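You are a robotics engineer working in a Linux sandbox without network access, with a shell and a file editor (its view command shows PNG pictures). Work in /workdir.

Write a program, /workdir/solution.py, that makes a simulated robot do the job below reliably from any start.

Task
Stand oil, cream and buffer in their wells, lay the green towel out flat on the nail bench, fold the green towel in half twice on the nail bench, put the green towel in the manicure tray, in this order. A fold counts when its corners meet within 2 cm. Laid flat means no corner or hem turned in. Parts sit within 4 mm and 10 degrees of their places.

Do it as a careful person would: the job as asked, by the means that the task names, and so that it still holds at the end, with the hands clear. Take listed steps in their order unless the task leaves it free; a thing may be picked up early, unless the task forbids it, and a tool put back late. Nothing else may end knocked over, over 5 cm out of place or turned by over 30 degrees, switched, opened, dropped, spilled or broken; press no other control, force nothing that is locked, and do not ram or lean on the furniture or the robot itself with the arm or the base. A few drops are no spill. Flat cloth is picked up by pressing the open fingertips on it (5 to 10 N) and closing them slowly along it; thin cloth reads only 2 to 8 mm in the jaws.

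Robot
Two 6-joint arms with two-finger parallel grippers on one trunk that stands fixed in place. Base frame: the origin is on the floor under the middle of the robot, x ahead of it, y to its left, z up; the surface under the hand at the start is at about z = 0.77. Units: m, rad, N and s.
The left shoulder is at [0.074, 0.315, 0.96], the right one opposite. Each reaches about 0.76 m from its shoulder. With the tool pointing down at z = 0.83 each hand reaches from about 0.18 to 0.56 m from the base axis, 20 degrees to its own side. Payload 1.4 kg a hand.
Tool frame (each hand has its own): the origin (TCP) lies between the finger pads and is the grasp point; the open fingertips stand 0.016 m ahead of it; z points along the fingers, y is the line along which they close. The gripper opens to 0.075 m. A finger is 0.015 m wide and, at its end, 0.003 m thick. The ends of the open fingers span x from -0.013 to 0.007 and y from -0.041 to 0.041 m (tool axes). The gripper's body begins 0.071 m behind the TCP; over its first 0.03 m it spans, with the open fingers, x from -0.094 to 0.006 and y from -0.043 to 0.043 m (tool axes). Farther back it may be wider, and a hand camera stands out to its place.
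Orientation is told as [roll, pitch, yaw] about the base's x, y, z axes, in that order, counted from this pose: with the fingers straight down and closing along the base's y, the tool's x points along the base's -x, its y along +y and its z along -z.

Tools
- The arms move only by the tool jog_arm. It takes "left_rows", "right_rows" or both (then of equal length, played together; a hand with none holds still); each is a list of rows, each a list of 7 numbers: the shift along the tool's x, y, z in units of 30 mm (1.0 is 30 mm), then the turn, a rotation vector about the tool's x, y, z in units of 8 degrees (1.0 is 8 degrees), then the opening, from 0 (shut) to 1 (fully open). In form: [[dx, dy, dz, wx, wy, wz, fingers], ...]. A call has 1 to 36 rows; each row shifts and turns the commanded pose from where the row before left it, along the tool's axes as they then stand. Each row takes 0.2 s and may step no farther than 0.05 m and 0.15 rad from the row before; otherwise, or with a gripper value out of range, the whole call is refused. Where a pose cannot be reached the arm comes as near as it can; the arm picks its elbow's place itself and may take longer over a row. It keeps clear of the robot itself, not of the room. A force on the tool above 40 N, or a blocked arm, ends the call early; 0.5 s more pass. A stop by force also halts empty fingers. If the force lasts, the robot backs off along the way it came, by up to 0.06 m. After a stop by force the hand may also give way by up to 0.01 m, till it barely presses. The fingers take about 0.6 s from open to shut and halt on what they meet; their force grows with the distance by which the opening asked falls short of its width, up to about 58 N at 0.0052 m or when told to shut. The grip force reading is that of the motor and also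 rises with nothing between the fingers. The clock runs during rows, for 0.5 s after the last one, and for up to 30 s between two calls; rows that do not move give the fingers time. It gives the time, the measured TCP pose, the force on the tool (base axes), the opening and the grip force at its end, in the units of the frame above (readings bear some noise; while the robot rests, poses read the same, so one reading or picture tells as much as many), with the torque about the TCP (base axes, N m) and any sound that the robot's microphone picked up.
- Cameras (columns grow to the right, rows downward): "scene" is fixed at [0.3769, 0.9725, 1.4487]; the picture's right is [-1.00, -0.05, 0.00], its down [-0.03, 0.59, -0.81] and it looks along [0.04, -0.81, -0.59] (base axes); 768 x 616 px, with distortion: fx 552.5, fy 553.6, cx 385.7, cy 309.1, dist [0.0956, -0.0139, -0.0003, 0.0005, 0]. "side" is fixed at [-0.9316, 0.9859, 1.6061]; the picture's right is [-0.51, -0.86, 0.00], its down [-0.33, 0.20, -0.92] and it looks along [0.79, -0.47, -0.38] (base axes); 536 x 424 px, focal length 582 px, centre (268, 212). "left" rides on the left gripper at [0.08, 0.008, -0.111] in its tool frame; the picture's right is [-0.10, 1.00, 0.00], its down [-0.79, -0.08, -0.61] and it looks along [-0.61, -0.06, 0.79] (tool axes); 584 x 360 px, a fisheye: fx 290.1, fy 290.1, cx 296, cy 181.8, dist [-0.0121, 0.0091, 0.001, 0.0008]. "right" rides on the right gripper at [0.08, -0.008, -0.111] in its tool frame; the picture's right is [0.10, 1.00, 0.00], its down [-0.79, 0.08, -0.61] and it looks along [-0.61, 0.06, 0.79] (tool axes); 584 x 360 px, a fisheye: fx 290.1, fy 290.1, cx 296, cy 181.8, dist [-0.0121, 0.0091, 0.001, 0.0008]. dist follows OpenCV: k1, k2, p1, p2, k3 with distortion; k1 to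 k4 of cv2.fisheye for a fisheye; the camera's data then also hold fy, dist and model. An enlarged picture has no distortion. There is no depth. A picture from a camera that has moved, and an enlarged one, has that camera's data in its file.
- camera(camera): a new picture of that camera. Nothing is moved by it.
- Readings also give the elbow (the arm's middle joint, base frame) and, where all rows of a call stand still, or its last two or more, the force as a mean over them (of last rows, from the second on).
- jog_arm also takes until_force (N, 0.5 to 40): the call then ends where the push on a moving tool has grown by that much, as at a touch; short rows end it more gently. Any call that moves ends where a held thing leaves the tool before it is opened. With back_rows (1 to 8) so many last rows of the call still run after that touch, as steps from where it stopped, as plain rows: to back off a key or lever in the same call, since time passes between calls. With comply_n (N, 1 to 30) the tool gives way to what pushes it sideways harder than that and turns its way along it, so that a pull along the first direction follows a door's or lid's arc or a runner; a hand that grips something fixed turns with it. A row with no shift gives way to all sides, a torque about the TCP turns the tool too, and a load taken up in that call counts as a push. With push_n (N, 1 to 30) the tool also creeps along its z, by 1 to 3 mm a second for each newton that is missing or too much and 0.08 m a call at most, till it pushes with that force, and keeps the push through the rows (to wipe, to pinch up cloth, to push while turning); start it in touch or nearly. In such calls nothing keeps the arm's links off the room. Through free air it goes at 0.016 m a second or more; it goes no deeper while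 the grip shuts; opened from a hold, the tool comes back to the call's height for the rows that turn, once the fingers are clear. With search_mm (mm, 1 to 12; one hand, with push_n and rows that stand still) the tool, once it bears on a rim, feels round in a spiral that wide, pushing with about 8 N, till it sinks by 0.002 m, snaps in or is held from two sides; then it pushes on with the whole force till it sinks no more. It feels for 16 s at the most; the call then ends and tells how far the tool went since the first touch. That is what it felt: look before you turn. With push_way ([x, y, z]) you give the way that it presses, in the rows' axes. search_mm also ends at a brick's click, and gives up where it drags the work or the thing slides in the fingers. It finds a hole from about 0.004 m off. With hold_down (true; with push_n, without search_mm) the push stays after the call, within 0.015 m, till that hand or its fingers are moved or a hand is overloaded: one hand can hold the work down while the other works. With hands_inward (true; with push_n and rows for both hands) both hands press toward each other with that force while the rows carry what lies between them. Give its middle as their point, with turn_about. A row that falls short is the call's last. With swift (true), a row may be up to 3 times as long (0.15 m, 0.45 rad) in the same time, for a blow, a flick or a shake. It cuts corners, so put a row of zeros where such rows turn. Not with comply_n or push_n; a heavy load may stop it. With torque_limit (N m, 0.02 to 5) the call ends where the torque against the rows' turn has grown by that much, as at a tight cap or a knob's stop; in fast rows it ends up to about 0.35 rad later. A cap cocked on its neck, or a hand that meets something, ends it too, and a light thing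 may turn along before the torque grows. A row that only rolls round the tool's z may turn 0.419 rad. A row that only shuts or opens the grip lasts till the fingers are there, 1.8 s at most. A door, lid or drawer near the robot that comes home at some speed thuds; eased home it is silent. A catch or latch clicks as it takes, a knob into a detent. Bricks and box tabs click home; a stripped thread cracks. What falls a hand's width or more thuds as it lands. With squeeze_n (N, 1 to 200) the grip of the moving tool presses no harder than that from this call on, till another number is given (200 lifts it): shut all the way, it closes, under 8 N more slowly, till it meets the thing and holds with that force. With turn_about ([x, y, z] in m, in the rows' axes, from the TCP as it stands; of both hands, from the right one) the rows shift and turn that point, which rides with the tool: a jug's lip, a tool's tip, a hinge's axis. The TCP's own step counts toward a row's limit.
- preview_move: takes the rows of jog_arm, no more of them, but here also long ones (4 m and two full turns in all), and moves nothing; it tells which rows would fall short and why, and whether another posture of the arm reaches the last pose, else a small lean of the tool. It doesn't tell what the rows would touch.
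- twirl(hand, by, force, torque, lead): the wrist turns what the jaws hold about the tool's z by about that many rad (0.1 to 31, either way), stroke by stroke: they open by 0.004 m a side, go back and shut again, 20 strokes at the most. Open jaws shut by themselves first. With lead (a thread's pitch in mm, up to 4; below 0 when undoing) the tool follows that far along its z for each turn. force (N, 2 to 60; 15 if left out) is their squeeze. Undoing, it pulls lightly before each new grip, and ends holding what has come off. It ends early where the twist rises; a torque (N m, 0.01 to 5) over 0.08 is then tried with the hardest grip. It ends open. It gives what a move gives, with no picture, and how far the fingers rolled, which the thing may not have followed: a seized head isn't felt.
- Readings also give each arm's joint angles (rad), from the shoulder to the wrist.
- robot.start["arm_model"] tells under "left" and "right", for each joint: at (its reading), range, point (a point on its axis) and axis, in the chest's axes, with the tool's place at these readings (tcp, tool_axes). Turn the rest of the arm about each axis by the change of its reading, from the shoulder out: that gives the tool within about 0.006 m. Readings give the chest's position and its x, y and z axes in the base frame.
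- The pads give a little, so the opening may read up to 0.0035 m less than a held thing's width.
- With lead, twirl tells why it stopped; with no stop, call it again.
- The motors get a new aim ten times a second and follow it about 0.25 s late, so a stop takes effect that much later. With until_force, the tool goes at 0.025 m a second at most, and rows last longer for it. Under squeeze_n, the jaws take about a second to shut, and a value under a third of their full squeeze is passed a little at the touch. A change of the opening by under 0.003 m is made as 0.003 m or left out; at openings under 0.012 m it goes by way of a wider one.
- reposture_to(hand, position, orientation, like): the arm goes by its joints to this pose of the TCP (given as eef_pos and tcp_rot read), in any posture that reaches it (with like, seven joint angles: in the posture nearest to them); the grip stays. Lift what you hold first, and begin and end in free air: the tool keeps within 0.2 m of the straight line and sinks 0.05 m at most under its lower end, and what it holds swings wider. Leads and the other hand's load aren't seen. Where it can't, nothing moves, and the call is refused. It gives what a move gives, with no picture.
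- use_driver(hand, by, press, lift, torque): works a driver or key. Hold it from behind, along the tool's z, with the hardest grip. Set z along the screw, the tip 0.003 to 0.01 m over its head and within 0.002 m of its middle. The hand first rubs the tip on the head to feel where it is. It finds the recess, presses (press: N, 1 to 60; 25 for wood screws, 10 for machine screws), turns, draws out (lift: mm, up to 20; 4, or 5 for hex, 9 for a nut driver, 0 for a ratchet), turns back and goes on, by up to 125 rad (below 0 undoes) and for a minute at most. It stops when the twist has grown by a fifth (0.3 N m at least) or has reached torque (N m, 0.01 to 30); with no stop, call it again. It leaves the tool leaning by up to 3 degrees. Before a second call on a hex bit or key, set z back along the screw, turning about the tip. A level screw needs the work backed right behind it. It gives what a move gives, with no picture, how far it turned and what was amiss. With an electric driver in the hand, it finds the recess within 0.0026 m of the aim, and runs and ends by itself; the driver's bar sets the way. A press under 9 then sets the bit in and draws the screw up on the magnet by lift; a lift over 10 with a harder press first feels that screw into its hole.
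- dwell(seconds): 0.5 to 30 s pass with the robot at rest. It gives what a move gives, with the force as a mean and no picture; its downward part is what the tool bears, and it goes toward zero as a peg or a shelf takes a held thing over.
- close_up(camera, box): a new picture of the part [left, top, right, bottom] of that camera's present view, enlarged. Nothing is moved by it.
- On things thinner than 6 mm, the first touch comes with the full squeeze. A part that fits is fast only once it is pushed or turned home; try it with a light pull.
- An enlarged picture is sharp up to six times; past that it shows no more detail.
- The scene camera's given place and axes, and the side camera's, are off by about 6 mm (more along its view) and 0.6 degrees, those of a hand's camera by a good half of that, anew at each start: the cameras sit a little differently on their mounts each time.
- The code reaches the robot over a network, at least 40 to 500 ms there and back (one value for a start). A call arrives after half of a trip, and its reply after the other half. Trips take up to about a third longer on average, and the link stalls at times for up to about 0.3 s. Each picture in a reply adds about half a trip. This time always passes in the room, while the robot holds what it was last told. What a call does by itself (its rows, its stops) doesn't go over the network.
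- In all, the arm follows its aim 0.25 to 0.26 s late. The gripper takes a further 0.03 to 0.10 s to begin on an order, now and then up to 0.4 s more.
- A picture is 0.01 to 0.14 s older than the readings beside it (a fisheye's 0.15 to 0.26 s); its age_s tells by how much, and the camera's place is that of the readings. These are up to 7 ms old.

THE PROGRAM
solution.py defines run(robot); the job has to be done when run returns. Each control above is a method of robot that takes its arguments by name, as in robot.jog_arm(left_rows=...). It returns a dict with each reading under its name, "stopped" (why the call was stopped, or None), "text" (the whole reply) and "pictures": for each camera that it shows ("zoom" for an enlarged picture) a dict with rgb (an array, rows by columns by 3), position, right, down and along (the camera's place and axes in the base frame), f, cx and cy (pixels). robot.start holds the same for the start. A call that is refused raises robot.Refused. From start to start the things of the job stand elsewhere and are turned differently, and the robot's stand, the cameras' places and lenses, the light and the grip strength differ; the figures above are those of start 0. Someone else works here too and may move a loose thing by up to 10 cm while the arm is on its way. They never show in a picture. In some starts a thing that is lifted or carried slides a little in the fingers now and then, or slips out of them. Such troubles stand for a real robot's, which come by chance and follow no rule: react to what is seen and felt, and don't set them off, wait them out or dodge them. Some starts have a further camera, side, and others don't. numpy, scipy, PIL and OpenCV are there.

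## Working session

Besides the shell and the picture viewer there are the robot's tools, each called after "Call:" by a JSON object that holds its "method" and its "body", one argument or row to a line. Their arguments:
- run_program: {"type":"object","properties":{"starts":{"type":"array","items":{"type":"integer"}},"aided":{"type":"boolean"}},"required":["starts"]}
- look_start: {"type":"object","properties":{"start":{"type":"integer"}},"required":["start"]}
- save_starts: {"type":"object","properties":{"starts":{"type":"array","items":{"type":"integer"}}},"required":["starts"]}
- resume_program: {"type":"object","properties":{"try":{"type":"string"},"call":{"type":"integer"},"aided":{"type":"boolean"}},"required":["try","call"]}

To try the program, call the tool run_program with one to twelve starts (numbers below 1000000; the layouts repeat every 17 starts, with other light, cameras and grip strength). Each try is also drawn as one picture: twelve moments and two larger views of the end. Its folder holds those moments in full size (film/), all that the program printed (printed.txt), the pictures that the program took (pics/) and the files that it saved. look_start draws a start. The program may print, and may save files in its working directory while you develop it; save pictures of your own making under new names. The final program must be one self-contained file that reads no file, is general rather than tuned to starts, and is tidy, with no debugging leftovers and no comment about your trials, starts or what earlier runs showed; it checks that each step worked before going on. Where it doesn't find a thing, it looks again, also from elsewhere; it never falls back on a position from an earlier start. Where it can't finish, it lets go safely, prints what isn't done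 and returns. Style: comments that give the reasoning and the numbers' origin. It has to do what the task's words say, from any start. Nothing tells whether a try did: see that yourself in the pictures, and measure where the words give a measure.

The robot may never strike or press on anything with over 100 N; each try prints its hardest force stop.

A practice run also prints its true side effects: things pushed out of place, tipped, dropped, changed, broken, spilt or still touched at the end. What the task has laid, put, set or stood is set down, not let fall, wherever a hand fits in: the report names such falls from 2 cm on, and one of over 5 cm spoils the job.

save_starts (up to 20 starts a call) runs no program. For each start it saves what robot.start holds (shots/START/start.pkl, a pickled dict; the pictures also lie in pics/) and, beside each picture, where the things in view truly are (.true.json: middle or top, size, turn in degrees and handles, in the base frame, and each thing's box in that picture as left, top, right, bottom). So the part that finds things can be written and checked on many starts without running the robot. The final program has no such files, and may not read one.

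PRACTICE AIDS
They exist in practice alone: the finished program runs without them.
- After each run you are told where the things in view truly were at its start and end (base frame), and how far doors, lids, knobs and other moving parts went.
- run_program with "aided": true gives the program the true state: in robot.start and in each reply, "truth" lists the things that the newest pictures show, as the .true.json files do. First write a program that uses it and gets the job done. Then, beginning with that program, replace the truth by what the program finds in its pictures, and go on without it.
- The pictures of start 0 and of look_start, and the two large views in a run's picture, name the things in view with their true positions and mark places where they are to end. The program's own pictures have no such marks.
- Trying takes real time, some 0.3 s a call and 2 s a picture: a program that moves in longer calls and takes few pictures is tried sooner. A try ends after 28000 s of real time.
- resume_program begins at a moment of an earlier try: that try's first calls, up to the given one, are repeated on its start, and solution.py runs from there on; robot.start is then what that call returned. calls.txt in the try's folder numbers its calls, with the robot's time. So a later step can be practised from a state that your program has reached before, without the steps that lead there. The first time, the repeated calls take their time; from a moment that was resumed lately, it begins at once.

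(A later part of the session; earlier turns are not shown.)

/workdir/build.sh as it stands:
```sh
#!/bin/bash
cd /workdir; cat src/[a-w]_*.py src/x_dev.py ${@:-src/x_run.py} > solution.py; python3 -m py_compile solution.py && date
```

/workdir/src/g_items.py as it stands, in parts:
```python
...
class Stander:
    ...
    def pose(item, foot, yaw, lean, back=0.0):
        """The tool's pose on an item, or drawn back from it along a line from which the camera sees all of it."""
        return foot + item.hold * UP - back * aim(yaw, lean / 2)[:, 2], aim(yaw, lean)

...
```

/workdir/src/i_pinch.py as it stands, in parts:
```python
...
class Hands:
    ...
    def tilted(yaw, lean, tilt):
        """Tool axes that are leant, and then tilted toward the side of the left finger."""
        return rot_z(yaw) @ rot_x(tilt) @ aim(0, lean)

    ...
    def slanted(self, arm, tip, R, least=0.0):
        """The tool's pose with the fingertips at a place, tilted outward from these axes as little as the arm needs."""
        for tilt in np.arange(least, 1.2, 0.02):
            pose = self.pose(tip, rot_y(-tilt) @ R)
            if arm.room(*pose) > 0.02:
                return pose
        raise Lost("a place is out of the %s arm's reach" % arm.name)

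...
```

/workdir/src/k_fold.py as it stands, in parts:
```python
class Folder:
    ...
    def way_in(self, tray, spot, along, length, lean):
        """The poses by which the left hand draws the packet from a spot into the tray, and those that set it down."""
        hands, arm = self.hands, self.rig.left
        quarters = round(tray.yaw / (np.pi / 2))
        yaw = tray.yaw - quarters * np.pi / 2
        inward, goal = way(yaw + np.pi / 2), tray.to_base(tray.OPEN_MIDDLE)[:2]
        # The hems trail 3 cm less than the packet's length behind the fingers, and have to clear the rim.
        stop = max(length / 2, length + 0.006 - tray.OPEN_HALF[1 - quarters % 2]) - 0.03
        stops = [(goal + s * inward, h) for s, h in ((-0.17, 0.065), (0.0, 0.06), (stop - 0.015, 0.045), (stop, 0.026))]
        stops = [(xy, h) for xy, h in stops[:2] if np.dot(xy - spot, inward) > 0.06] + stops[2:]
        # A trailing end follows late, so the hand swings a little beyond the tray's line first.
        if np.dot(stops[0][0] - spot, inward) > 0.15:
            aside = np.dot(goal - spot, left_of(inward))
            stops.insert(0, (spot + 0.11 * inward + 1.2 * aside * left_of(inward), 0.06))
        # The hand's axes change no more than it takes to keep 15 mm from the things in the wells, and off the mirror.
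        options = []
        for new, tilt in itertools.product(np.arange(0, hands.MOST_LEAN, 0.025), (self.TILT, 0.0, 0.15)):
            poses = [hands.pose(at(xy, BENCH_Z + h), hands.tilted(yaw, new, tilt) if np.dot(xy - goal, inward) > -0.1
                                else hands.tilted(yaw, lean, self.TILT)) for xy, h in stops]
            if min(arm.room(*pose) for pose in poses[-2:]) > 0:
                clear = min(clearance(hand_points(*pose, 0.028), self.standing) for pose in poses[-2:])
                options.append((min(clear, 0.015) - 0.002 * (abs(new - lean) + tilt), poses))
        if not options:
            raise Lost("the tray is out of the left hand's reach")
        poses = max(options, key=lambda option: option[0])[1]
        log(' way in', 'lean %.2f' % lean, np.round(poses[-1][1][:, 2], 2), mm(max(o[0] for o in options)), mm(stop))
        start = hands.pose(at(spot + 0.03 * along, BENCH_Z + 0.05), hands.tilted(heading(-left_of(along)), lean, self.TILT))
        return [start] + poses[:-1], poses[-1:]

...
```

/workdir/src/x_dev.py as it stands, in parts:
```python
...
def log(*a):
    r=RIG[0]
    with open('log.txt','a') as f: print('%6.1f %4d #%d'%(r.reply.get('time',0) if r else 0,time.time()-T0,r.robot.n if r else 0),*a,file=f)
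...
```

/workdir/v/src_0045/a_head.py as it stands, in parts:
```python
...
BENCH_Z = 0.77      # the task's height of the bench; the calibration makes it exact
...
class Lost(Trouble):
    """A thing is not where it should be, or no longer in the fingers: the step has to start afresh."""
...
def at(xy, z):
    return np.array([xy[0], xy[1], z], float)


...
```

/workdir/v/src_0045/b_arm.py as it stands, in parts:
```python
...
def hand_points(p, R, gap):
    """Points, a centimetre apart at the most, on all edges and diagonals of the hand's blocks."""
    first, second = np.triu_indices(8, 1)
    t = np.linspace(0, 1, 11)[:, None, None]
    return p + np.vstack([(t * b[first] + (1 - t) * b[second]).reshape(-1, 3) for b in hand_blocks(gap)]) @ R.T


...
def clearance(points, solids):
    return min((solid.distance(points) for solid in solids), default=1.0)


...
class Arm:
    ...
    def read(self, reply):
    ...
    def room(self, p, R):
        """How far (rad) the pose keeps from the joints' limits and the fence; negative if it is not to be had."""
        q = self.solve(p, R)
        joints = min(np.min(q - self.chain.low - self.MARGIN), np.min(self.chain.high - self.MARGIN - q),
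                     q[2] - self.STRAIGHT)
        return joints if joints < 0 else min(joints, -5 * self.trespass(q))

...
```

```bash
cd /workdir && cat src/i_pinch.py src/j_spread.py
```

```text
# ------------------------------------------------------------------------------------- handling the towel

class Hands:
    """The moves that the work on the towel is made of. Places are those of the fingertips."""

    EMPTY = 0.0012      # shut on nothing the jaws read 0; each layer of towel adds 1.8 mm
    MOST_LEAN = 0.75    # rad: with the tips on the bench, more lean would bring the camera within 2 cm of it
    PRESS = 0.014       # the arm gives about 2 mm to a newton, so this much lag is the 5 to 10 N a pinch needs
    OPENING = 0.048     # the towel is too stiff to buckle between fingers much closer than this

    def __init__(self, rig, bench, solids):
        self.rig, self.bench, self.solids = rig, bench, solids
        self.holding = {}   # for each arm that holds the towel: where it was pinched, from the corner
        self.pressed, self.pinched = {}, {}     # for each arm: where its fingertips last pressed, and where they shut

    @staticmethod
    def pose(tip, R):
        return np.asarray(tip) - R @ TIP, R

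    def travel(self, goals, height=0.94):
        if self.rig.travel(goals, height=height, rest=2):
            raise Lost("an arm was stopped on its way")

    def survey(self, places, z=CLOTH_Z, yaw=None, twice=False):
        """Look at a place on the bench with each of these arms, from 0.3 m above it.

        A second picture, with the fingers shut, shows what the open ones hide.
        """
        goals = {}
        for arm, xy in places.items():
            arm.grip, goals[arm] = 1.0, arm.view_of(xy[:2], arm.outward(xy) if yaw is None else yaw)
        self.travel(goals)
        views = [self.rig.look(arm) for arm in goals]
        if twice:
            self.rig.fingers({arm: 0.17 for arm in goals})
            views += [self.rig.look(arm) for arm in goals]
        return Cloth(views, z)

    def overview(self):
        """The towel as the scene camera sees it, with the arms out of the way."""
        self.rig.park()
        return Cloth([self.rig.look(None, [self.bench.place(u, v) for u in (-0.05, 0.42) for v in (-0.6, 0.6)])])

    def grasp(self, arm, cloth, point, opening, chord, margin=0.007):
        """A pinch as near to a point as both fingertips still stand on the towel, closing along a chord if it can."""
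        around = point + Plan((-0.06, -0.06), (0.06, 0.06), 0.001).xy.reshape(-1, 2)
        options = []
        for turn in np.radians(np.arange(-60, 61, 15)):
            yaw = wrap(heading(chord) + np.pi / 2 + turn - arm.outward(point), np.pi) + arm.outward(point)
            tips = [around + k * way(yaw + np.pi / 2) * (opening / 2 + 0.002) for k in (-1, 0, 1)]
            inside = np.min([np.minimum(cloth.plan.value(cloth.inside, xy), xy[:, 0] - self.bench.edge - 0.004)
                             for xy in tips], 0)
            far = np.linalg.norm(around - point, axis=1) + (inside < margin)
            xy = around[np.argmin(far)]
            for lean in np.arange(0, self.MOST_LEAN, 0.025) if far.min() < 1 else ():
                poses = [self.pose(at(xy + shift * unit(chord), BENCH_Z + h), aim(yaw, lean))
                         for shift in (0, opening / 2 + 0.01) for h in (-0.01, 0.1)]
                if min(arm.room(*pose) for pose in poses) > 0.02:
                    if clearance(hand_points(poses[0][0] + 0.01 * UP, poses[0][1], opening), self.solids) > 0.004:
                        options.append((far.min() + 0.02 * lean + 0.03 * abs(turn), xy, aim(yaw, lean)))
                    break
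        if not options:
            raise Lost("the %s hand finds no pinch there" % arm.name)
        return min(options, key=lambda option: option[0])[1:]

    def can_pinch(self, arm, cloth, corner, chord):
        """Whether an arm finds a pinch close to a corner."""
        try:
            return dist(self.grasp(arm, cloth, corner, self.OPENING, chord)[0], corner) < 0.06
        except Lost:
            return False

    def pinch(self, cloth, wanted):
        """Pinch up the towel at corners.

        wanted gives for each arm the corner, the way it points, and the way the towel will be stretched from it.
        """
        rig = self.rig
        for attempt in range(3):
            opening = self.OPENING + 0.01 * attempt
            todo = {arm: want for arm, want in wanted.items() if arm not in self.holding}
            above = {}
            for arm, (corner, _, chord) in todo.items():
                xy, R = self.grasp(arm, cloth, corner, opening, chord)
                arm.grip, above[arm] = opening / 0.075, self.pose(at(xy, BENCH_Z + 0.07), R)
            self.travel(above, 0 if attempt else 0.92)
            plans, offsets = {}, {}
            for arm, (corner, pointing, chord) in todo.items():
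                near = Cloth([rig.look(arm)])
                corner = near.extreme(pointing, corner, 0.06)
                xy, R = self.grasp(arm, near, corner, opening, chord)
                # The finger on the towel's side stays put and the other one sweeps the corner toward it.
                sweep = unit(R[:2, 1]) * np.dot(R[:2, 1], unit(chord)) * opening / 2
                plans[arm], offsets[arm] = (xy, R, sweep), xy + sweep - corner
                log(' corner', arm.name, mm(corner), 'true off', mm(off_corner(corner)), 'pinch off', mm(xy - corner), 'taken', mm(offsets[arm]))
            self.holding.update({arm: offsets[arm] for arm in self.take(plans)})
            if all(arm in self.holding for arm in wanted):
                return
        raise Lost("the towel does not come up in the fingers")

    def take(self, plans, press=PRESS, z=CLOTH_Z, within=0.003):
        """Press the open fingertips on the towel, shut them slowly and lift a little. Returns the arms that hold it.

        plans gives for each arm the place, the tool's axes, and how far the hand moves while it shuts.
        """
        rig = self.rig
        poses = lambda height: {arm: self.pose(at(xy, z + height), R) for arm, (xy, R, _) in plans.items()}
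        rig.move(poses(0.015), speed=0.12)
        rig.settle(poses(0.015), within, 2)
        self.press(poses(0), press)
        self.pressed = {arm: arm.tip()[:2] for arm in plans}
        for a in plans: log(' press', a.name, mm(a.tip() - at(plans[a][0], BENCH_Z)), a.force, 'lean %.0f yaw %.0f open %.0f' % (np.degrees(a.lean()), np.degrees(a.yaw()), a.gap * 1000))
        # Rows that only shut the fingers wait for them by themselves; after rows that also move, they need time.
        waits = 3 if any(np.any(sweep) for _, _, sweep in plans.values()) else 1
        commands, grips, shares = {}, {}, np.r_[np.linspace(0.1, 0.8, 8), np.ones(waits)]
        for arm, (_, _, sweep) in plans.items():
            p, R = arm.pose()
            step = arm.solve(p + at(sweep, -0.001), R) - arm.q
            commands[arm] = [arm.command + step * t for t in shares]
            grips[arm] = arm.grip * (1 - shares)
        stopped = rig.play(commands, grips)
        for _ in range(3):
            stopped = stopped and rig.fingers({arm: 0.0 for arm in plans})
        self.pinched = {arm: arm.tip()[:2] for arm in plans}
        for a in plans: log(' shut', a.name, mm(a.tip() - at(plans[a][0], BENCH_Z)), mm(a.gap), snap(rig, 'shut', a))
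        rig.move({arm: self.pose(arm.tip() + [0, 0, 0.025], R) for arm, (_, R, _) in plans.items()}, speed=0.1)
        log(' took', [(a.name, mm(a.gap)) for a in plans], tw())
        return [arm for arm in plans if arm.gap > self.EMPTY]

    def press(self, poses, lag):
        """Go down until each tool trails its command by this much, wherever the surface turns out to be."""
        paths = {arm: [arm.solve(p + [0, 0, z], R) for z in np.linspace(0.011, -lag, 6)] for arm, (p, R) in poses.items()}
        self.rig.follow(paths, free=False)
        depth = {arm: lag for arm in poses}
        for _ in range(3):
            more = {}
            for arm, (p, R) in poses.items():
                missing = lag - (arm.pose()[0][2] - (p[2] - depth[arm]))
                if missing > 0.003:
                    step = arm.solve(p - [0, 0, depth[arm] + missing], R) - arm.solve(p - [0, 0, depth[arm]], R)
                    more[arm], depth[arm] = [arm.command + step] * 2, depth[arm] + missing
            if not more or self.rig.play(more):
                return

    def carry(self, routes, speed=0.2, rest=1):
        """Move the fingertips through places, each given with the yaw wanted there (None: the arm's own line)."""
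        goals = {}
        for arm, route in routes.items():
            goals[arm], p0, yaw0, lean0 = [], arm.tip(), arm.yaw(), arm.lean()
            for leg, (p1, yaw1) in enumerate(route):
                yaw1 = yaw0 + wrap((arm.outward(p1) if yaw1 is None else yaw1) - yaw0)
                for t in np.linspace(0, 1, 7)[1:]:
                    tip = p0 + t * (np.asarray(p1) - p0)
                    R = arm.tool_at(tip, yaw0 + t * (yaw1 - yaw0), lean0 * (1 - t) * (leg == 0))
                    goals[arm].append(self.pose(tip, R))
                p0, yaw0 = np.asarray(p1), yaw1
        self.convey(goals, speed, rest)

    def convey(self, goals, speed, rest=1):
        """Move through poses with the towel in the fingers."""
        stopped = self.rig.move(goals, speed=speed, rest=rest)
        if any(arm.gap < self.EMPTY for arm in self.holding):
            raise Lost("the towel slipped from the fingers")
        if stopped:
            raise Lost("a move with the towel was stopped")

    def steady(self, arm, tips, yaw):
        """The most upright axes with which the fingertips reach all these places, so that what they hold is not tilted."""
        return aim(yaw, self.least_lean(arm, [(tip, yaw, 0.0) for tip in tips]))

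    @staticmethod
    def tilted(yaw, lean, tilt):
        """Tool axes that are leant, and then tilted toward the side of the left finger."""
        return rot_z(yaw) @ rot_x(tilt) @ aim(0, lean)

    def least_lean(self, arm, stops):
        """The least lean that does for all these places of the fingertips, each with its yaw and tilt."""
        for lean in np.arange(0, self.MOST_LEAN, 0.025):
            if min(arm.room(*self.pose(tip, self.tilted(yaw, lean, tilt))) for tip, yaw, tilt in stops) > 0.02:
                return lean
        raise Lost("a place is out of the %s arm's reach" % arm.name)

    def slanted(self, arm, tip, R, least=0.0):
        """The tool's pose with the fingertips at a place, tilted outward from these axes as little as the arm needs."""
        for tilt in np.arange(least, 1.2, 0.02):
            pose = self.pose(tip, rot_y(-tilt) @ R)
            if arm.room(*pose) > 0.02:
                return pose
        raise Lost("a place is out of the %s arm's reach" % arm.name)

    def span(self, length):
        """The distance between the hands at which a hem of this length, held at its corners, is just taut."""
        return length - sum(np.linalg.norm(offset) for offset in self.holding.values())

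    def stretched(self, span, stations, speed=0.15, rest=1):
        """Carry the towel through places (u, h) with the hands side by side, so far apart."""
        # Beyond 0.17 m from the bench's middle a hand would meet the extractor or the tray; within 0.11 m, its fellow.
        self.carry({arm: [(self.bench.place(u, arm.side * np.clip(span / 2, 0.11, 0.17), h), 0.0) for u, h in stations]
                    for arm in self.rig.arms}, speed, rest)

    def release(self, arms, opening=0.026, toward=None, away=(0, 0, 0)):
        """Open the fingers, draw them away and lift them clear.

        A hand for which toward has a direction moves that way as it opens, so that its other finger stays put.
        """
        rig, commands, grips = self.rig, {}, {}
        for arm in arms:
            p, R = arm.pose()
            side = np.sign(np.dot(R[:, 1], toward[arm])) if toward else 0
            step = arm.solve(p + side * R[:, 1] * opening / 2, R) - arm.q
            commands[arm] = arm.lead([arm.q + step * t for t in np.linspace(0, 1, 6)[1:]])
            grips[arm] = np.linspace(0, opening / 0.075, 6)[1:]
            self.holding.pop(arm, None)
        if rig.play(commands, grips):
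            rig.fingers({arm: opening / 0.075 for arm in arms})
        if any(away): log(' open', tw(), snap(rig, 'open', arms[0]))
        poses = {arm: (arm.pose()[0] + away, arm.pose()[1]) for arm in arms}
        rig.move({arm: [(p, R), rig.raised(arm, p, R, p[2] + 0.07)] for arm, (p, R) in poses.items()}, speed=0.15)

    def put_down(self):
        """Lower whatever is still held onto the bench and let go: where it is, if that is low and over the bench."""
        arms = [arm for arm in self.rig.arms if arm.grip < 0.1]
        held = [arm for arm in arms if arm.gap > self.EMPTY]
        self.holding = {}
        try:
            if any(arm.tip()[2] > BENCH_Z + 0.1 or arm.tip()[0] < self.bench.edge for arm in held):
                if len(held) == 1:
                    self.rig.park(self.rig.other(held[0]))
                # Drawn inward first, what hangs over the bench's edge is pulled up onto it.
                self.carry({arm: [(self.bench.place(u, 0.12 * arm.side, h), None) for u, h in ((0.15, 0.3), (0.2, 0.025))]
                            for arm in held})
            elif held:
                self.rig.move({arm: self.pose(at(arm.tip(), BENCH_Z + 0.025), arm.pose()[1]) for arm in held}, speed=0.1)
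        except Lost:
            pass    # it is being let go anyway
        if arms:
            self.release(arms, 0.04)


class Spreader:
    """Lays the towel out flat, with its long sides along the bench.

    Whatever the towel hangs from, its lowest point is a true corner, and when it is then drawn down onto the bench
    that corner trails. So each lay hands over a corner to pinch for the next, till both ends of a long hem are held.
    """

    def __init__(self, hands):
        self.hands, self.rig, self.bench = hands, hands.rig, hands.bench
        self.drags = 0

    def inspect(self):
        """The towel as both hands see it; if they do not, the scene camera shows them where to look."""
        hands = self.hands
        cloth = hands.survey({arm: self.bench.place(0.09, 0.17 * arm.side) for arm in self.rig.arms}, yaw=0.0, twice=True)
        if cloth.area < 0.1 * LONG * SHORT:
            cloth = hands.overview()
            if cloth.area < 0.05 * LONG * SHORT:
                raise Lost("the towel is not in sight")
            cloth = hands.survey({self.rig.right: cloth.plan.xy[cloth.mask].mean(0)}, twice=True)
        return cloth

    def take_corner(self, cloth):
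        """Take the towel with the right hand: by a corner that lies free, or else by a tip of its outline."""
        hands, arm, middle = self.hands, self.rig.right, cloth.plan.xy[cloth.mask].mean(0)
        self.drags += 1
        tips = [(cloth.extreme(way(angle)), way(angle)) for angle in np.radians(np.arange(0, 360, 30))]
        corners = [corner[:2] for corner in cloth.free_corners()]
        # What sticks out farthest is likeliest to be a true corner. Now and then the order changes, to get out of a rut.
        for group in (corners, tips):
            group.sort(key=lambda tip: dist(tip[0], middle), reverse=self.drags % 4 != 0)
        for corner, pointing in corners + tips:
            if hands.can_pinch(arm, cloth, corner, -pointing):
                self.rig.park(self.rig.left)
                return hands.pinch(cloth, {arm: (corner, pointing, -pointing)})
        raise Lost("the towel lies out of the right hand's reach")

    def drag(self):
        """Hang the towel from the right hand and draw it down to the right. Returns the way to its trailing end."""
        arm, place = self.rig.right, self.bench.place
        # It hangs as far to the left as the arm gets, and comes down in front of the extractor. On a distant bench
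        # it stays nearer the edge, so that the other hand can reach its end.
        u = np.clip(0.46 - self.bench.edge, 0.085, 0.125)
        v = next((v for v in np.arange(0.14, 0, -0.02)
                  if arm.least_lean(place(u, v, 0.49), arm.outward(place(u, v)), most=1.5) is not None), 0.0)
        top, end = place(u, v, 0.49), place(min(u, 0.11), max(v - 0.5, -0.41), 0.02)
        self.hands.carry({arm: [(arm.tip() + [0, 0, 0.12], arm.yaw()), (top, None)]}, 0.25, rest=3)
        log(' hung', round(v, 2), mm(arm.gap), tw())
        # The hand's last turn decides which flap falls on top, so it differs from one drag to the next.
        self.hands.carry({arm: [(top - [0, 0, 0.035], None), (end, (-0.7, 0.0, 0.9)[self.drags % 3])]})
        log(' dragged', tw())
        return unit((top - end)[:2])

    def lay_outward(self, span):
        """Draw the hanging towel over the bench's edge and down, away from the robot: the edge combs its lower end back."""
        self.hands.stretched(span, [(0.08, 0.12), (0.06, 0.295), (-0.035, 0.295)], 0.2, 3)
        log(' hangs', mm(span), tw())
        self.hands.stretched(span, [(-0.035, 0.215), (0.1, 0.175), (0.29, 0.025)])
        log(' laid out', tw())

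    def lay_inward(self, span):
        """Hang the towel over the place of its far hem and draw it down toward the robot."""
        hands = self.hands
        hands.stretched(span, [(0.1, 0.15), (0.25, SHORT + 0.03), (0.345, SHORT + 0.02)], 0.2, rest=3)
        log(' hangs in', tw())
        # A shallow descent at the touch drags the lower hem a little, so that it cannot curl under.
        hands.stretched(span, [(0.27, SHORT - 0.035), (0.13, 0.12), (0.048, 0.02), (0.043, 0.006)], 0.12)
        log(' down', [mm(a.tip()) for a in self.rig.arms], tw())
        hands.release(self.rig.arms, hands.OPENING, {arm: (0, arm.side, 0) for arm in self.rig.arms})

    def join(self, arm, cloth, corner, pointing):
        """Take a corner with the free hand, and lay the towel out between the two."""
        hands, chord = self.hands, self.rig.other(arm).tip()[:2] - corner
        hands.pinch(cloth, {arm: (corner, pointing, chord)})
        # The towel has lain that long between the two places, so this span cannot strain it.
        self.lay_outward(np.linalg.norm(chord) - np.linalg.norm(hands.holding[arm]))

    def open_out(self):
        """With a corner in the right hand, try to get hold of both ends of a long hem, and lay the towel by them.

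        If the left hand gets the opposite corner instead, the other two hang down as flaps and trail when laid. Each
        has a long hem to the hand on the far side from it, and can be taken in exchange if it lies on top.
        """
        hands, (left, right) = self.hands, self.rig.arms
        pointing = self.drag()
        grip = right.tip()
        cloth = hands.survey({left: grip[:2] + 0.34 * pointing}, twice=True)
        tail = cloth.extreme(pointing)
        options = [cloth.hem_toward(grip[:2]), (tail, pointing)]
        log(' length', mm(dist(tail, grip[:2])), 'hem', options[0] is not None)
        option = next((option for option in options if option and dist(option[0], grip[:2]) > 0.27
                       and hands.can_pinch(left, cloth, option[0], -pointing)), None)
        if not option:
            raise Lost("no corner trails within the left hand's reach")
        hands.carry({right: [(grip + at(0.025 * pointing, 0), 0.0)]})   # slack for the pinch
        self.join(left, cloth, *option)
        # The hand with the poorer hold lets go: more than 6 mm in the jaws is more than one corner.
        arm = right if right.gap > max(0.006, left.gap) else left
        hands.release([arm])
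        cloth = hands.survey({arm: self.bench.place(0.08, 0.05 * arm.side)}, yaw=0.0, twice=True)
        grip = self.rig.other(arm).tip()[:2]
        option = cloth.hem_toward(grip)
        log(' swap', arm.name, option is not None)
        if option and hands.can_pinch(arm, cloth, option[0], grip - option[0]):
            self.join(arm, cloth, *option)
        hands.release(list(hands.holding))

    def near_hem(self, cloth):
        """What pinch() needs to take both ends of the hem next to the robot, or None if no long hem lies there."""
        pointing = {arm: np.array([-1.0, arm.side]) for arm in self.rig.arms}
        corners = {arm: cloth.extreme(pointing[arm]) for arm in pointing}
        wanted = {arm: (corners[arm], pointing[arm], corners[self.rig.other(arm)] - corners[arm]) for arm in corners}
        log('near hem', mm(dist(*corners.values())), 'area %.2f' % (cloth.area / LONG / SHORT))
        if cloth.area > 0.58 * LONG * SHORT and dist(*corners.values()) > LONG - 0.05 and all(
                self.hands.can_pinch(arm, cloth, corner, chord) for arm, (corner, _, chord) in wanted.items()):
            return wanted
        return None

    @staticmethod
    def is_flat(cloth):
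        """A corner that is turned in is missing from the outline, and a hem that is turned in makes it short."""
        free = [corner for corner, _, _ in cloth.free_corners()]
        if cloth.area < 0.92 * LONG * SHORT or not free:
            return False
        box = cloth.rectangle()
        corners = np.array([min(free, key=lambda corner: dist(corner, place)) for place in box])
        sides = np.linalg.norm(corners - np.roll(corners, -1, axis=0), axis=1)
        log('flat?', mm(sides), mm(np.linalg.norm(corners - box, axis=1)), 'area %.3f' % (cloth.area / LONG / SHORT))
        # The least that this towel turns in is 2 cm; the cameras measure a side to within 1 cm.
        return (np.linalg.norm(corners - box, axis=1).max() < 0.04 and min(sides[::2]) > LONG - 0.012
                and min(sides[1::2]) > SHORT - 0.023 and np.mean(sides[1::2]) > SHORT - 0.016)

    def run(self):
        """Returns the towel lying flat."""
        hands, lays = self.hands, 0
        for _ in range(24):
            try:
                cloth = self.inspect()
                log('inspect', tw())
                if self.is_flat(cloth):
                    return cloth
                if self.rig.reply['time'] > TMAX: break  #DEV
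                hem = self.near_hem(cloth) if lays < 5 else None
                lays = lays + 1 if hem else 0
                if not hem:
                    self.take_corner(cloth)
                    self.open_out()
                    continue
                # Each long hem in turn gets to hang free and to trail; only the inward lay leaves the held one flat.
                hands.pinch(cloth, hem)
                if lays % 2:
                    self.lay_inward(hands.span(LONG))
                else:
                    self.lay_outward(hands.span(LONG))
                    hands.release(self.rig.arms)
            except Lost as lost:
                log('LOST', lost)
                hands.put_down()
        raise Trouble("the towel does not come to lie flat")
```

```bash
cd /workdir && cat src/h_cloth.py src/m_main.py src/x_dev.py src/x_run.py fake.py
```

```text
# -------------------------------------------------------------------------------------- seeing the towel

LONG, SHORT = 0.40, 0.27    # the towel's sides, measured in pictures of it lying flat
CLOTH_Z = BENCH_Z + 0.003   # the top of one layer


def greenness(view):
    """Above zero on the towel. Its green exceeds its red by 6 to 25 %; on wood, white and grey it does not."""
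    r, g, b = np.moveaxis(blurred(view.rgb, 0.8), -1, 0)
    return np.minimum((g - r) / (g + r + 20), (g - b) / (g + b + 20) + 0.02) - 0.02


def left_of(v):
    return np.stack([-np.asarray(v)[..., 1], np.asarray(v)[..., 0]], -1)


def turn_between(a, b):
    """The angle by which the direction b lies to the left of a."""
    return np.arctan2(np.sum(left_of(a) * b, -1), np.sum(np.asarray(a) * b, -1))


class Cloth:
    """The towel's outline from above, as far as some pictures show it."""

    plan = Plan((0.12, -0.72), (0.9, 0.66), 0.0015)
    PITCH = 0.002   # the spacing of the points on the rim

    def __init__(self, views, z=CLOTH_Z):
        # Each spot is taken from the nearest camera that sees it.
        nearest, green = np.full(self.plan.shape, np.inf), np.full(self.plan.shape, np.nan)
        for view in views:
            image = self.plan.draw(view, np.where(view.hidden(), np.float32("nan"), greenness(view)), z, np.nan)
            away = np.where(np.isnan(image), np.inf, np.linalg.norm(self.plan.xy - view.p[:2], axis=-1))
            green, nearest = np.where(away < nearest, image, green), np.minimum(away, nearest)
        self.views, self.z = views, z
        self.unseen = ndimage.binary_dilation(np.isnan(green), iterations=2)
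        green = ndimage.binary_opening(green > 0, iterations=1)
        # A finger may cut the towel in two in the picture, so pieces count as one across narrow hidden strips.
        near = ndimage.distance_transform_edt(~green) < 0.03 / self.plan.step
        labels, count = ndimage.label(green | (near & self.unseen))
        sizes = np.bincount(labels[green], minlength=count + 1)
        self.mask = ndimage.binary_fill_holes(green & (labels == np.argmax(sizes)))
        self.area = self.mask.sum() * self.plan.step ** 2
        self.inside = ndimage.distance_transform_edt(self.mask) * self.plan.step
        bare = ndimage.binary_dilation(~self.mask & ~self.unseen, iterations=2)
        self.outline = self.plan.xy[self.mask & bare & (self.inside < 1.1 * self.plan.step)]

    def extreme(self, direction, near=None, within=1.0):
        """The outline's farthest point in a direction, of those within some distance of a place."""
        points = self.outline
        if near is not None:
            points = points[np.linalg.norm(points - near, axis=1) < within]
        if len(points) < 20:
            raise Lost("the towel is not where it was expected")
        reach = points @ unit(direction)
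        return points[reach > reach.max() - 0.001].mean(0)

    def border(self, xy, direction, band):
        """Where the towel ends on a line from a place on it, from the outline within a band on either side of it."""
        along, aside = ((self.outline - xy) @ np.c_[direction, left_of(direction)]).T
        ends = along[(abs(aside) < band) & (along > 0.012)]
        if len(ends) < 5:
            raise Lost("the towel is not where it was expected")
        return xy + direction * np.median(ends)

    def centre(self, xy, direction, band):
        """The middle between the towel's two borders on a line."""
        return (self.border(xy, direction, band) + self.border(xy, -direction, band)) / 2

    def rectangle(self):
        """The corners of the least rectangle round the towel: near left, near right, far right, far left."""
        if len(self.outline) < 20:
            raise Lost("the towel is not in sight")
        box = cv2.boxPoints(cv2.minAreaRect((self.outline * 1000).astype(np.float32))) / 1000
        box = box[np.argsort([heading(c - box.mean(0)) for c in box])]
        return np.roll(box, -np.argmax(box @ [-1, 1]), axis=0)

    def box_corner(self, about, outward, ahead):
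        """Where the towel ends in two directions at right angles, close to a corner that lies about there."""
        about = self.extreme(outward + ahead, about, 0.04)
        own = (self.outline - about) @ np.c_[outward, ahead]
        return about + np.percentile(own[np.linalg.norm(own, axis=1) < 0.045], 93, axis=0) @ [outward, ahead]

    def rims(self):
        """The stretches of the outline that are in plain sight, as evenly spaced points with the towel on their left."""
        unsure = ndimage.binary_dilation(self.unseen, iterations=1)
        for contour in cv2.findContours(self.mask.astype(np.uint8), cv2.RETR_EXTERNAL, cv2.CHAIN_APPROX_NONE)[0]:
            cells = contour[:, 0, ::-1]
            seen = ~unsure[tuple(cells.T)]
            # A rim that is seen all round is gone round twice, so that no corner falls on its ends.
            order = np.tile(np.arange(len(cells)), 2) if seen.all() else np.roll(np.arange(len(cells)), -np.argmin(seen))
            labels, count = ndimage.label(seen[order])
            for label in range(1, count + 1):
                points = ndimage.gaussian_filter1d(self.plan.place(cells[order[labels == label]]), 1.0, axis=0)
                marks = np.r_[0, np.cumsum(np.linalg.norm(np.diff(points, axis=0), axis=1))]
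                steps = np.arange(0, marks[-1], self.PITCH)
                yield np.c_[np.interp(steps, marks, points[:, 0]), np.interp(steps, marks, points[:, 1])]

    @staticmethod
    def bends(rim, reach):
        """How far a rim turns left at each point, between its stretches from 6 mm to so many points either side."""
        k = np.arange(reach, len(rim) - reach)
        turns = np.zeros(len(rim))
        turns[k] = turn_between(rim[k - 3] - rim[k - reach], rim[k + reach] - rim[k + 3])
        return turns

    def free_corners(self):
        """The corners that lie free, with straight hems at about a right angle: place, way it points, and both rims."""
        found = []
        for rim in self.rims():
            sharp, wide = self.bends(rim, 7), self.bends(rim, 22)
            for k in np.flatnonzero((sharp == ndimage.maximum_filter1d(sharp, 21)) & (abs(wide - np.pi / 2) < 0.4)):
                legs = rim[k::-1], rim[k:]
                bulge = max(abs((leg[3:23] - leg[3]) @ left_of(unit(leg[22] - leg[3]))).max() for leg in legs)
                if sharp[k] > 0.8 and bulge < 0.004:
                    found.append((rim[k], -unit(sum(unit(leg[22] - leg[3]) for leg in legs)), legs))
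        return found

    def line_strength(self, start, direction):
        """How plainly a hem's shadow runs on across the towel from a place, within 15 degrees of a direction."""
        best = 0.0
        for view in self.views:
            shade = np.where(view.hidden(), np.float32("nan"), np.log(blurred(view.rgb, 0.7).sum(-1) + 30))
            for turn in np.radians(np.arange(-15, 16, 3)):
                along = way(heading(direction) + turn)
                xy = start + np.arange(0.012, 0.055, 0.002)[:, None, None] * along \
                    + np.arange(-0.008, 0.0081, 0.001)[:, None] * left_of(along)
                strip = sample(shade, view.project(np.dstack([xy, np.full(xy.shape[:2], self.z + 0.004)])), np.nan)
                strip = strip[np.isfinite(strip).all(1) & (self.plan.value(self.mask, xy) > 0.5).all(1)]
                if len(strip) > 6:
                    best = max(best, abs(np.median(strip[:, 3:] - strip[:, :-3], axis=0)).max())
        return best

    def uncovered(self, leg, sign, length):
        """Whether the hem that a rim starts along lies on top for so far; sign is 1 if the towel is on its left.

        Where two flaps cross, the outline has a notch, and the upper one's hem is seen to run on.
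        """
        leg = leg[:int(length / self.PITCH)]
        turns = sign * self.bends(leg, 10)
        events = np.flatnonzero((abs(turns) > 0.45) & (abs(turns) == ndimage.maximum_filter1d(abs(turns), 15)))
        if not len(events):
            return True
        k = events[0]
        if turns[k] > 0:
            return k * self.PITCH > 0.6 * length
        own, other = (self.line_strength(leg[k], leg[k + 2 * s] - leg[k + 10 * s]) for s in (-1, 1))
        log('  notch', mm(leg[k]), 'own %.3f other %.3f' % (own, other))
        return own > other

    def hem_toward(self, grip):
        """A free corner whose long hem runs to a hand that holds its other end, with the way it points; or None."""
        options = []
        for corner, pointing, legs in self.free_corners():
            length = dist(corner, grip)
            for leg, sign in zip(legs, (-1, 1)):
                # A short hem is 0.27 m at the most, and the diagonal lies 0.6 rad or more off both hems.
                turn = abs(turn_between(leg[22] - leg[3], grip - corner))
                if 0.28 < length < LONG and turn < 0.4 and self.uncovered(leg, sign, length - 0.1):
                    log('  hem?', mm(corner), mm(length), 'turn %.2f' % turn)
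                    options.append((turn, corner, pointing))
        return min(options, key=lambda option: option[0])[1:] if options else None


# ------------------------------------------------------------------------------------------------ the job

STEPS = ["oil, cream and buffer stood in their wells", "the towel laid out flat", "the towel folded twice",
         "the towel put in the tray"]


def job(robot):
    rig, done, hands = Rig(robot), [], None
    RIG[0] = rig  #DEV
    try:
        tray, views = calibrate(rig)
        bench = Bench(views, tray)
        for arm in rig.arms:
            arm.fence[1] = bench.mirror_end
        dev_gauge(rig, tray, bench)  #DEV
        stander = Stander(rig, tray, bench)
        stander.run()
        done.append("stood")
        checkpoint(rig, 'stood')  #DEV
        standing = [item.solid() for item in stander.items]
        hands = Hands(rig, bench, [bench.extractor] + stander.tray.solids() + standing)
        Folder(hands, stander.tray, standing).run(done)
        # Whatever has left its well in the meantime is stood there again.
        done.remove("stood")
        stander.run()
        done.append("stood")
    except (Trouble, robot.Refused) as trouble:
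        log('TROUBLE', trouble)
        print("Stopped:", trouble)
    try:
        if hands:
            hands.put_down()
        rig.park()
    except (Trouble, robot.Refused) as trouble:
        print("The hands could not be drawn back:", trouble)
    missing = [step for step, key in zip(STEPS, ("stood", "flat", "folded", "in the tray")) if key not in done]
    print("Not done: " + "; ".join(missing) if missing else "The job is done.")

# ---- development only
import pickle, time, os
np.set_printoptions(precision=4,suppress=True,linewidth=200)
RIG=[None]; LOG=[]; T0=time.time(); D=np.radians
def log(*a):
    r=RIG[0]
    with open('log.txt','a') as f: print('%6.1f %4d #%d'%(r.reply.get('time',0) if r else 0,time.time()-T0,r.robot.n if r else 0),*a,file=f)
def mm(v): return np.round(np.asarray(v)*1000,1)
def true(name,rig=None):
    for t in (rig or RIG[0]).robot.truth:
        if t['name']==name and 'top' not in t: return t
def keep(name,obj): pickle.dump(obj,open(name+'.pkl','wb'))
def cal_state(rig): return [(a.offset,a.shift,a.mount_turn,a.mount_shift) for a in rig.arms],rig.scene_turn,rig.scene_shift
def set_cal(rig,st):
    for a,s in zip(rig.arms,st[0]): a.offset,a.shift,a.mount_turn,a.mount_shift=s
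    rig.scene_turn,rig.scene_shift=st[1:]
class Rec:
    """counts calls, keeps the truth and the readings"""
    def __init__(s,robot,start=None,n=0):
        s.r=robot; s.start=start or robot.start; s.n=n; s.Refused=robot.Refused; s.truth=robot.start.get('truth',[]); s.rows=[]
    def __getattr__(s,name):
        f=getattr(s.r,name)
        def call(**k):
            r=f(**k); s.n+=1
            if r.get('truth'):
                new={(t['name'],'top' in t) for t in r['truth']}
                s.truth=list(r['truth'])+[t for t in s.truth if (t['name'],'top' in t) not in new]
            return r
        return call
def sid(robot):
    p=np.array(robot.start['pictures']['scene']['position']); return '%s'%('_'.join('%.4f'%v for v in p))
def checkpoint(rig,tag,**extra):
    st={k:v for k,v in rig.robot.start.items()}
    keep('ck_'+tag,dict(start=st,n=rig.robot.n,cal=cal_state(rig),cmd=[(a.command,a.grip) for a in rig.arms],**extra)); log('checkpoint',tag)
def resumed(robot,path):
    d=pickle.load(open(path,'rb')); rig=RIG[0]=Rig(Rec(robot,d['start'],d['n'])); set_cal(rig,d['cal'])
    now=robot.start if 'left_eef_pos' in robot.start else rig.robot.dwell(seconds=0.5)
    rig.take(now)
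    for a,c in zip(rig.arms,d['cmd']):
        a.command,a.grip=c if c[0] is not None else (a.q+a.SAG,c[1])
    return rig,d
def variant(name):
    k=0
    while True:
        try: os.close(os.open('/workdir/cache/var_%s_%d'%(name,k),os.O_CREAT|os.O_EXCL)); return k
        except FileExistsError: k+=1
def dev_setup(rig):
    """calibrate, or take it from the cache of this very start (development only)"""
    key='/workdir/cache/c_%s.pkl'%sid(rig.robot)
    if os.path.exists(key):
        st,tp,ty,bd,fence=pickle.load(open(key,'rb')); set_cal(rig,st); log('cached'); tray=Tray(tp[:2],ty)
        bench=Bench.__new__(Bench); bench.__dict__.update(bd); bench.extractor=Solid.__new__(Solid); bench.extractor.__dict__.update(bd['extractor'])
        for a in rig.arms: a.fence=fence
        bench.tray_side=tray.box(0)[:,1].min()
    else:
        tray,views=calibrate(rig); bench=Bench(views,tray)
        for a in rig.arms: a.fence[1]=bench.mirror_end
        data=pickle.dumps((cal_state(rig),tray.p,tray.yaw,dict(bench.__dict__,extractor=bench.extractor.__dict__),rig.left.fence)); open(key,'wb').write(data)
    dev_gauge(rig,tray,bench,False)
    return tray,bench
def dev_gauge(rig,tray,bench,save=True):
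    if save: open('/workdir/cache/c_%s.pkl'%sid(rig.robot),'wb').write(pickle.dumps((cal_state(rig),tray.p,tray.yaw,dict(bench.__dict__,extractor=bench.extractor.__dict__),rig.left.fence)))
    T=true('manicure tray'); top=[t for t in rig.robot.truth if t['name']=='nail bench']
    if T and top:
        turn=wrap(tray.yaw-D(T['yaw'])); GAUGE[:]=[rot_z(turn),tray.p-rot_z(turn)@at(T['centre'][:2],tray.p[2])]
        top=gauge(top[0]['top'])
        log('bench edge',mm(bench.edge-top[0]+0.215),'middle',mm(bench.middle-top[1]),'mirror',mm(bench.mirror_end-top[1]-0.26),'gauge %.1f'%np.degrees(turn))
GAUGE=[np.eye(3),np.zeros(3)]
def gauge(p): return np.asarray(p)@GAUGE[0].T+GAUGE[1]
def off_corner(xy): return np.linalg.norm(corners()[:,:2]-xy,axis=1).min() if true('green towel') else -1
_look=Rig.look
def look(self,arm=None,at_points=None):
    import sys
    return keepview(_look(self,arm,at_points),TAG.pop() if TAG else sys._getframe(1).f_code.co_name.strip('<>'))
Rig.look=look; TAG=[]
def corners(rig=None): return gauge(true('green towel',rig)['own_corners'])
def tw():
    t=true('green towel')
    return (str(np.round(corners()*1000-[0,0,770]).astype(int).tolist())+' open %.2f top %.3f'%(t['lies_open'],t['top_z'])+str({k:v for k,v in t.items() if k not in('name','centre','corners','top_z','own_corners','lies_open','box')} or '')) if t else ''
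def keepview(v,tag):
    rig=RIG[0]; LOG.append(0)
    pickle.dump(dict(tag=tag,cam=v.arm.name if v.arm else 'scene',pic=v.picture,p=v.p,R=v.R,towel=true('green towel'),poses=[a.pose() for a in rig.arms],gaps=[a.gap for a in rig.arms],gauge=list(GAUGE)),open('s%03d_%s.pkl'%(len(LOG),tag),'wb')); return v
def snap(rig,tag,arm=None,pts=None):
    if SNAP: TAG.append(tag); rig.look(arm,pts)
    return ''
SNAP=False
def resume_any(robot,n,call=0):
    st=pickle.load(open('/workdir/shots/%d/start.pkl'%n,'rb')); rig=RIG[0]=Rig(Rec(robot,st,call)); rig.tray,rig.bench=dev_setup(rig)
    rig.take(rig.robot.dwell(seconds=0.5))
    for a in rig.arms: a.command=a.q+a.SAG; a.grip=0.0 if a.gap<0.016 else min(a.gap/0.075,1)
    return rig

NAMES={'oil':'cuticle oil','cream':'hand cream','buffer':'nail buffer'}
def true_foot(item):
    t=true(NAMES[item.name]); return gauge(t['centre'])-[0,0,item.height/2] if t else None
def off_item(item):
    t=true(NAMES[item.name])
    if not t or item.foot is None: return None
    return list(mm(item.foot-true_foot(item)))+([round(np.degrees(wrap(item.yaw-heading(GAUGE[0][:,0])-D(t['yaw']),np.pi/2)),1)] if item.square else [])
def snap_item(rig,item,held):
    if not true(NAMES[item.name]): return ''
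    snap(rig,'held',rig.left); p,R=rig.left.pose(); t=true(NAMES[item.name])
    return 'true-model %s %s'%(mm(true_foot(item)-p-R@held[0]),{k:v for k,v in t.items() if k not in('name','centre','size','box')})
SWEEP=1; TMAX=900

def guarded(f):
    def run(robot):
        try: f(robot)
        except Trouble as t:
            import traceback; log('TROUBLE',t,[f.name for f in traceback.extract_tb(t.__traceback__)][2:]); print('trouble',t)
        except Exception as e:
            import traceback; open('log.txt','a').write(traceback.format_exc()); print('CRASH',repr(e)[:150])
        log('end')
    return run

def keep_sight(item,views,foot,axes,tray):
    LOG.append(0); t=true(NAMES[item.name])
    keep('g%03d_%s'%(len(LOG),item.name),dict(name=item.name,views=[dict(pic=v.picture,p=v.p,R=v.R,hands=v.hands) for v in views],foot=foot,axes=axes,tray=(tray.p,tray.yaw),true=true_foot(item),t=t)); return ''

def pairs():
    if not true('green towel'): return ''
    C=corners(); return 'pairs '+' '.join('%d%d:%s'%(a,b,np.round(1000*(C[a]-C[b])).astype(int).tolist()) for a,b in itertools.combinations(range(4),2) if dist(C[a],C[b])<0.1)

@guarded
def run(robot):
    job(Rec(robot))
"""A stand-in robot for dry runs: ideal kinematics, no physics. Pictures show a fixed green polygon."""
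import sys, pickle, json, numpy as np, cv2, os
from scipy.spatial.transform import Rotation
import solution as S
GAP=[0.0045]
class Fake:
    class Refused(Exception): pass
    def __init__(s,i,poly=None):
        s.start=pickle.load(open(f'/workdir/shots/{i}/start.pkl','rb'))
        s.truth=json.load(open(f'/workdir/shots/{i}/pics/000_scene.true.json'))['things']; s.start['truth']=s.truth
        s.arms={n:S.Arm(n,s.start) for n in S.HANDS}; s.cmd={n:a.reading for n,a in s.arms.items()}
        s.pose=dict(s.cmd); s.gap={n:0.075 for n in S.HANDS}; s.t=0; s.poly=poly; s.rel={}; s.trace=[]
        for n in S.HANDS:
            v=S.View(s.start['pictures'][n]); p,R=s.cmd[n]; s.rel[n]=(R.T@(v.p-p),R.T@v.R)
    def reply(s,**k):
        r=dict(stopped=None,time=s.t,truth=s.truth,**k)
        for n,(p,R) in s.pose.items():
            ch=s.arms[n].chain; q=ch.solve(p,R); a=np.zeros(7); a[ch.USED]=(q-ch.zero)*ch.sign
            r.update({n+'_eef_pos':list(p),n+'_tcp_rot':list(Rotation.from_matrix(R@S.DOWN.T).as_euler('xyz')),n+'_joint angles':list(a),n+'_opening':s.gap[n],n+'_contact_force':[0,0,0],n+'_moment':[0,0,0]})
        return r
    def jog_arm(s,**k):
        for n in S.HANDS:
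            rows=k.get(n+'_rows')
            if not rows: continue
            assert len(rows)<=36
            ch=s.arms[n].chain; q=ch.solve(*s.pose[n])
            for r in rows:
                p,R=s.cmd[n]; assert np.linalg.norm(r[:3])*0.03<=0.05 and np.linalg.norm(r[3:6])*np.radians(8)<=0.15 and 0<=r[6]<=1,r
                s.cmd[n]=(p+R@np.array(r[:3])*0.03,R@S.rot_vec(np.radians(8)*np.array(r[3:6])))
                c=ch.solve(*s.cmd[n])-S.Arm.SAG; q=np.clip(q,c-S.Arm.PLAY,c+S.Arm.PLAY)
                p,R=ch.pose(q); p[2]+=max(0,0.773-(p+R@S.TIP)[2]); s.pose[n]=(p,R); s.gap[n]=max(GAP[0],r[6]*0.075); s.trace.append((n,p,R,s.gap[n]))
        s.t+=0.2*max(len(k.get(n+'_rows') or []) for n in S.HANDS)+0.7
        return s.reply()
    def dwell(s,seconds): s.t+=seconds; return s.reply()
    def shot(s,n):
        pic=dict(s.start['pictures'][n])
        if n!='scene':
            p,R=s.pose[n]; pic['position']=p+R@s.rel[n][0]; pic['right'],pic['down'],pic['along']=(R@s.rel[n][1]).T
        v=S.View(pic); im=np.empty_like(v.rgb); im[:]=(200,150,90)
        P=np.concatenate([np.linspace(a,b,30) for a,b in zip(s.poly,np.roll(s.poly,-1,0))]); 
        cv2.fillPoly(im,[(np.clip(v.project(np.c_[P,np.full(len(P),0.773)]),-3e3,3e3)*16).astype(np.int32)],(80,130,80),cv2.LINE_AA,4); pic['rgb']=im; return pic
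    def camera(s,camera): return dict(pictures={camera:s.shot(camera)},truth=s.truth)
    def close_up(s,camera,box): return dict(pictures={'zoom':s.shot(camera)},truth=s.truth)
def go(i,fn=None):
    d='/tmp/fk%d'%i; os.makedirs(d,exist_ok=True); os.chdir(d); os.system('rm -f '+d+'/*')
    f=Fake(i); b=[t for t in f.truth if t['name']=='nail bench'][0]['top']; tr=[t for t in f.truth if t['name']=='manicure tray'][0]
    e=b[0]-0.215; m=min((tr['centre'][1]-0.145+b[1]-0.26)/2,b[1]-0.02)
    f.poly=np.array([[e+0.02,m-0.2],[e+0.29,m-0.2],[e+0.29,m+0.2],[e+0.02,m+0.2]])
    S.keepview=lambda v,t:v; S.SNAP=False
    rig=S.RIG[0]=S.Rig(S.Rec(f)); tray=S.Tray(tr['centre'][:2],np.radians(tr['yaw'])); B=S.Bench.__new__(S.Bench); B.edge,B.middle,B.mirror_end,B.tray_side=e,m,b[1]+0.26,tray.box(0)[:,1].min()
    B.extractor=S.Solid([e+0.33,b[1]-0.41],0.845,(0.11,0.153))
    for a in rig.arms: a.fence=np.array([tray.p[0]+0.158,B.mirror_end])
    its=S.items()
    for it in its: it.foot,it.yaw=tray.well(it.name),tray.yaw
    hands=S.Hands(rig,B,[B.extractor]+tray.solids()+[it.solid() for it in its]); f.tray=tray; S.track_tray=lambda rig,tray:(rig.park(),(tray,None))[1]; S.checkpoint=lambda *a,**k:0; S.true=lambda *a:None
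    fn(f,hands)
    for nm,so in (('ext',hands.solids[:1]),('tray',hands.solids[1:5]),('items',hands.solids[5:])):
        cl=min((round(1000*S.clearance(S.hand_points(p,R,g),so)),n[0],np.round(p-B.place(0,0),2).tolist()) for n,p,R,g in f.trace[::2])
        if cl[0]<20: print(' ',nm,cl,end='')
    print('  time',round(f.t))
def step(name,fn,*a):
    try: return fn(*a)
    except S.Trouble as t:
        import traceback; print('  ',name,repr(t),[(f.name,f.lineno) for f in traceback.extract_tb(t.__traceback__)][1:])
def rect(x0,x1,y0,y1): return np.array([[x0,y0],[x1,y0],[x1,y1],[x0,y1]])
def spread(f,h):
    sp=S.Spreader(h); L,R=h.rig.arms; P=f.poly; B=h.bench; pl=lambda *uv: np.array([B.place(u,v)[:2] for u,v in uv])
    c=step('insp',sp.inspect); print('  flat',sp.is_flat(c),end=''); hem=sp.near_hem(c); step('near',h.pinch,c,hem)
    step('out',sp.lay_outward,0.36); step('in',sp.lay_inward,0.3)
    drag=sp.drag; lay=sp.lay_outward
    def d():
        r=drag(); g=R.tip()[:2]; f.poly=np.array([g+[-0.02,-0.02],g+[0.03,-0.02],g+[0.13,0.33],g+[0.07,0.42],g+[0.0,0.36]]); return r
    def l(span):
        lay(span); f.poly=pl((0.3,0.2),(0.06,0.08),(0.3,-0.19))
    sp.drag=d; sp.lay_outward=l
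    for k in range(3):
        f.poly=pl((0.05,0.05),(0.05,-0.1),(0.22,-0.12),(0.2,0.08)); c=sp.inspect(); step('corner',sp.take_corner,c); step('open',sp.open_out); h.put_down()
    step('corner',sp.take_corner,sp.inspect()); h.carry({R:[(B.place(0.1,0,0.4),None)]}); h.put_down()
def fold(f,h):
    GAP[0]=0.008
    fo=S.Folder(h,f.tray,h.solids[-3:]); c=step('insp',fo.see_flat); marks=[len(f.trace)]
    step('f1',fo.first_fold,c); marks.append(len(f.trace)); x,y=fo.home
    f.poly=rect(x-0.075,x+0.07,y-0.207,y+0.207); c=fo.see_strip(); step('f2',fo.second_fold,c); marks.append(len(f.trace))
    f.poly=rect(x-0.075,x+0.07,y-0.207,y-0.0); fo.packet=np.array([x,y-0.1]); c=fo.see_packet()
    step('tray',fo.into_tray,c); marks.append(len(f.trace))
    x,y=f.tray.to_base(f.tray.OPEN_MIDDLE)[:2]; f.poly=rect(x-0.07,x+0.07,y-0.135,y+0.07); c=step('see',fo.see_packet)
    if c: print(' in',fo.in_tray(c),end=''); step('again',fo.into_tray,c)
    print('  lean',[[round(np.degrees(fn([np.arccos(-R[2,2]) for n,p,R,g in f.trace[a:b] if g<0.01] or [0]))) for fn in (min,max)] for a,b in zip(marks,marks[1:])],[l.split('way in')[1].strip() for l in open('log.txt') if 'way in' in l],end='')
EXP=int(os.environ.get('EXP',0))
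if __name__=='__main__':
    for i in map(int,sys.argv[2:]): print('start',i,end=''); go(i,globals()[sys.argv[1]])
```

```bash
cd /workdir && python3 - <<'E'
import re
p='src/k_fold.py'; s=open(p).read()
old=s[s.index("        # The hand's axes change no more than it takes"):s.index("        log(' way in'")]
new='''        before = [hands.slanted(arm, at(xy, BENCH_Z + h), hands.tilted(yaw, lean, self.TILT))
                  for xy, h in stops if np.dot(xy - goal, inward) < -0.1]
        # The hand's axes change no more than it takes to keep 15 mm from the things in the wells, and off the mirror.
        options = []
        for new, tilt in itertools.product(np.arange(0, hands.MOST_LEAN, 0.025), (self.TILT, 0.0, 0.15)):
            poses = [hands.pose(at(xy, BENCH_Z + h), hands.tilted(yaw, new, tilt)) for xy, h in stops[len(before):]]
            if min(arm.room(*pose) for pose in poses[-2:]) > 0:
                clear = min(clearance(hand_points(*pose, 0.028), self.standing) for pose in poses[-2:])
                options.append((min(clear, 0.015) - 0.002 * (abs(new - lean) + tilt), poses))
        if not options:
            raise Lost("the tray is out of the left hand's reach")
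        poses = before + max(options, key=lambda option: option[0])[1]
'''
s=s.replace(old,new); open(p,'w').write(s)
E
./build.sh && time python3 fake.py fold 14 1 8 0
```

```text
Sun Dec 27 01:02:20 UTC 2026
start 14 in True  lean [[0, 24], [14, 48], [21, 31]] ['lean 0.33 [ 0.25 -0.24 -0.94] 15.4 69.7', 'lean 0.18 [ 0.2  -0.25 -0.95] 15.6 69.0']  tray (16, 'l', [0.18, 0.51, 0.02])  items (9, 'l', [0.17, 0.48, 0.02])  time 120
start 1 in True  lean [[0, 24], [14, 48], [21, 26]] ['lean 0.33 [ 0.23 -0.27 -0.94] 15.4 69.7', 'lean 0.18 [ 0.18 -0.27 -0.95] 15.6 69.0']  tray (17, 'l', [0.18, 0.53, 0.02])  items (3, 'l', [0.18, 0.5, 0.02])  time 121
start 8 in True  lean [[0, 24], [14, 48], [21, 26]] ['lean 0.33 [ 0.21 -0.28 -0.94] 15.4 69.7', 'lean 0.18 [ 0.19 -0.28 -0.94] 15.5 69.0']  tray (17, 'l', [0.18, 0.46, 0.02])  items (1, 'l', [0.17, 0.43, 0.02])  time 120
start 0 in False   again Lost('the hand has no room beside the towel') [('into_tray', 1947)]
  lean [[0, 24], [14, 48], [19, 26]] ['lean 0.33 [ 0.31  0.16 -0.94] 14.4 73.5']  tray (11, 'l', [0.16, 0.44, 0.04])  items (15, 'l', [0.16, 0.44, 0.04])  time 102
real	0m13.460s
user	0m12.720s
sys	0m1.055s
```

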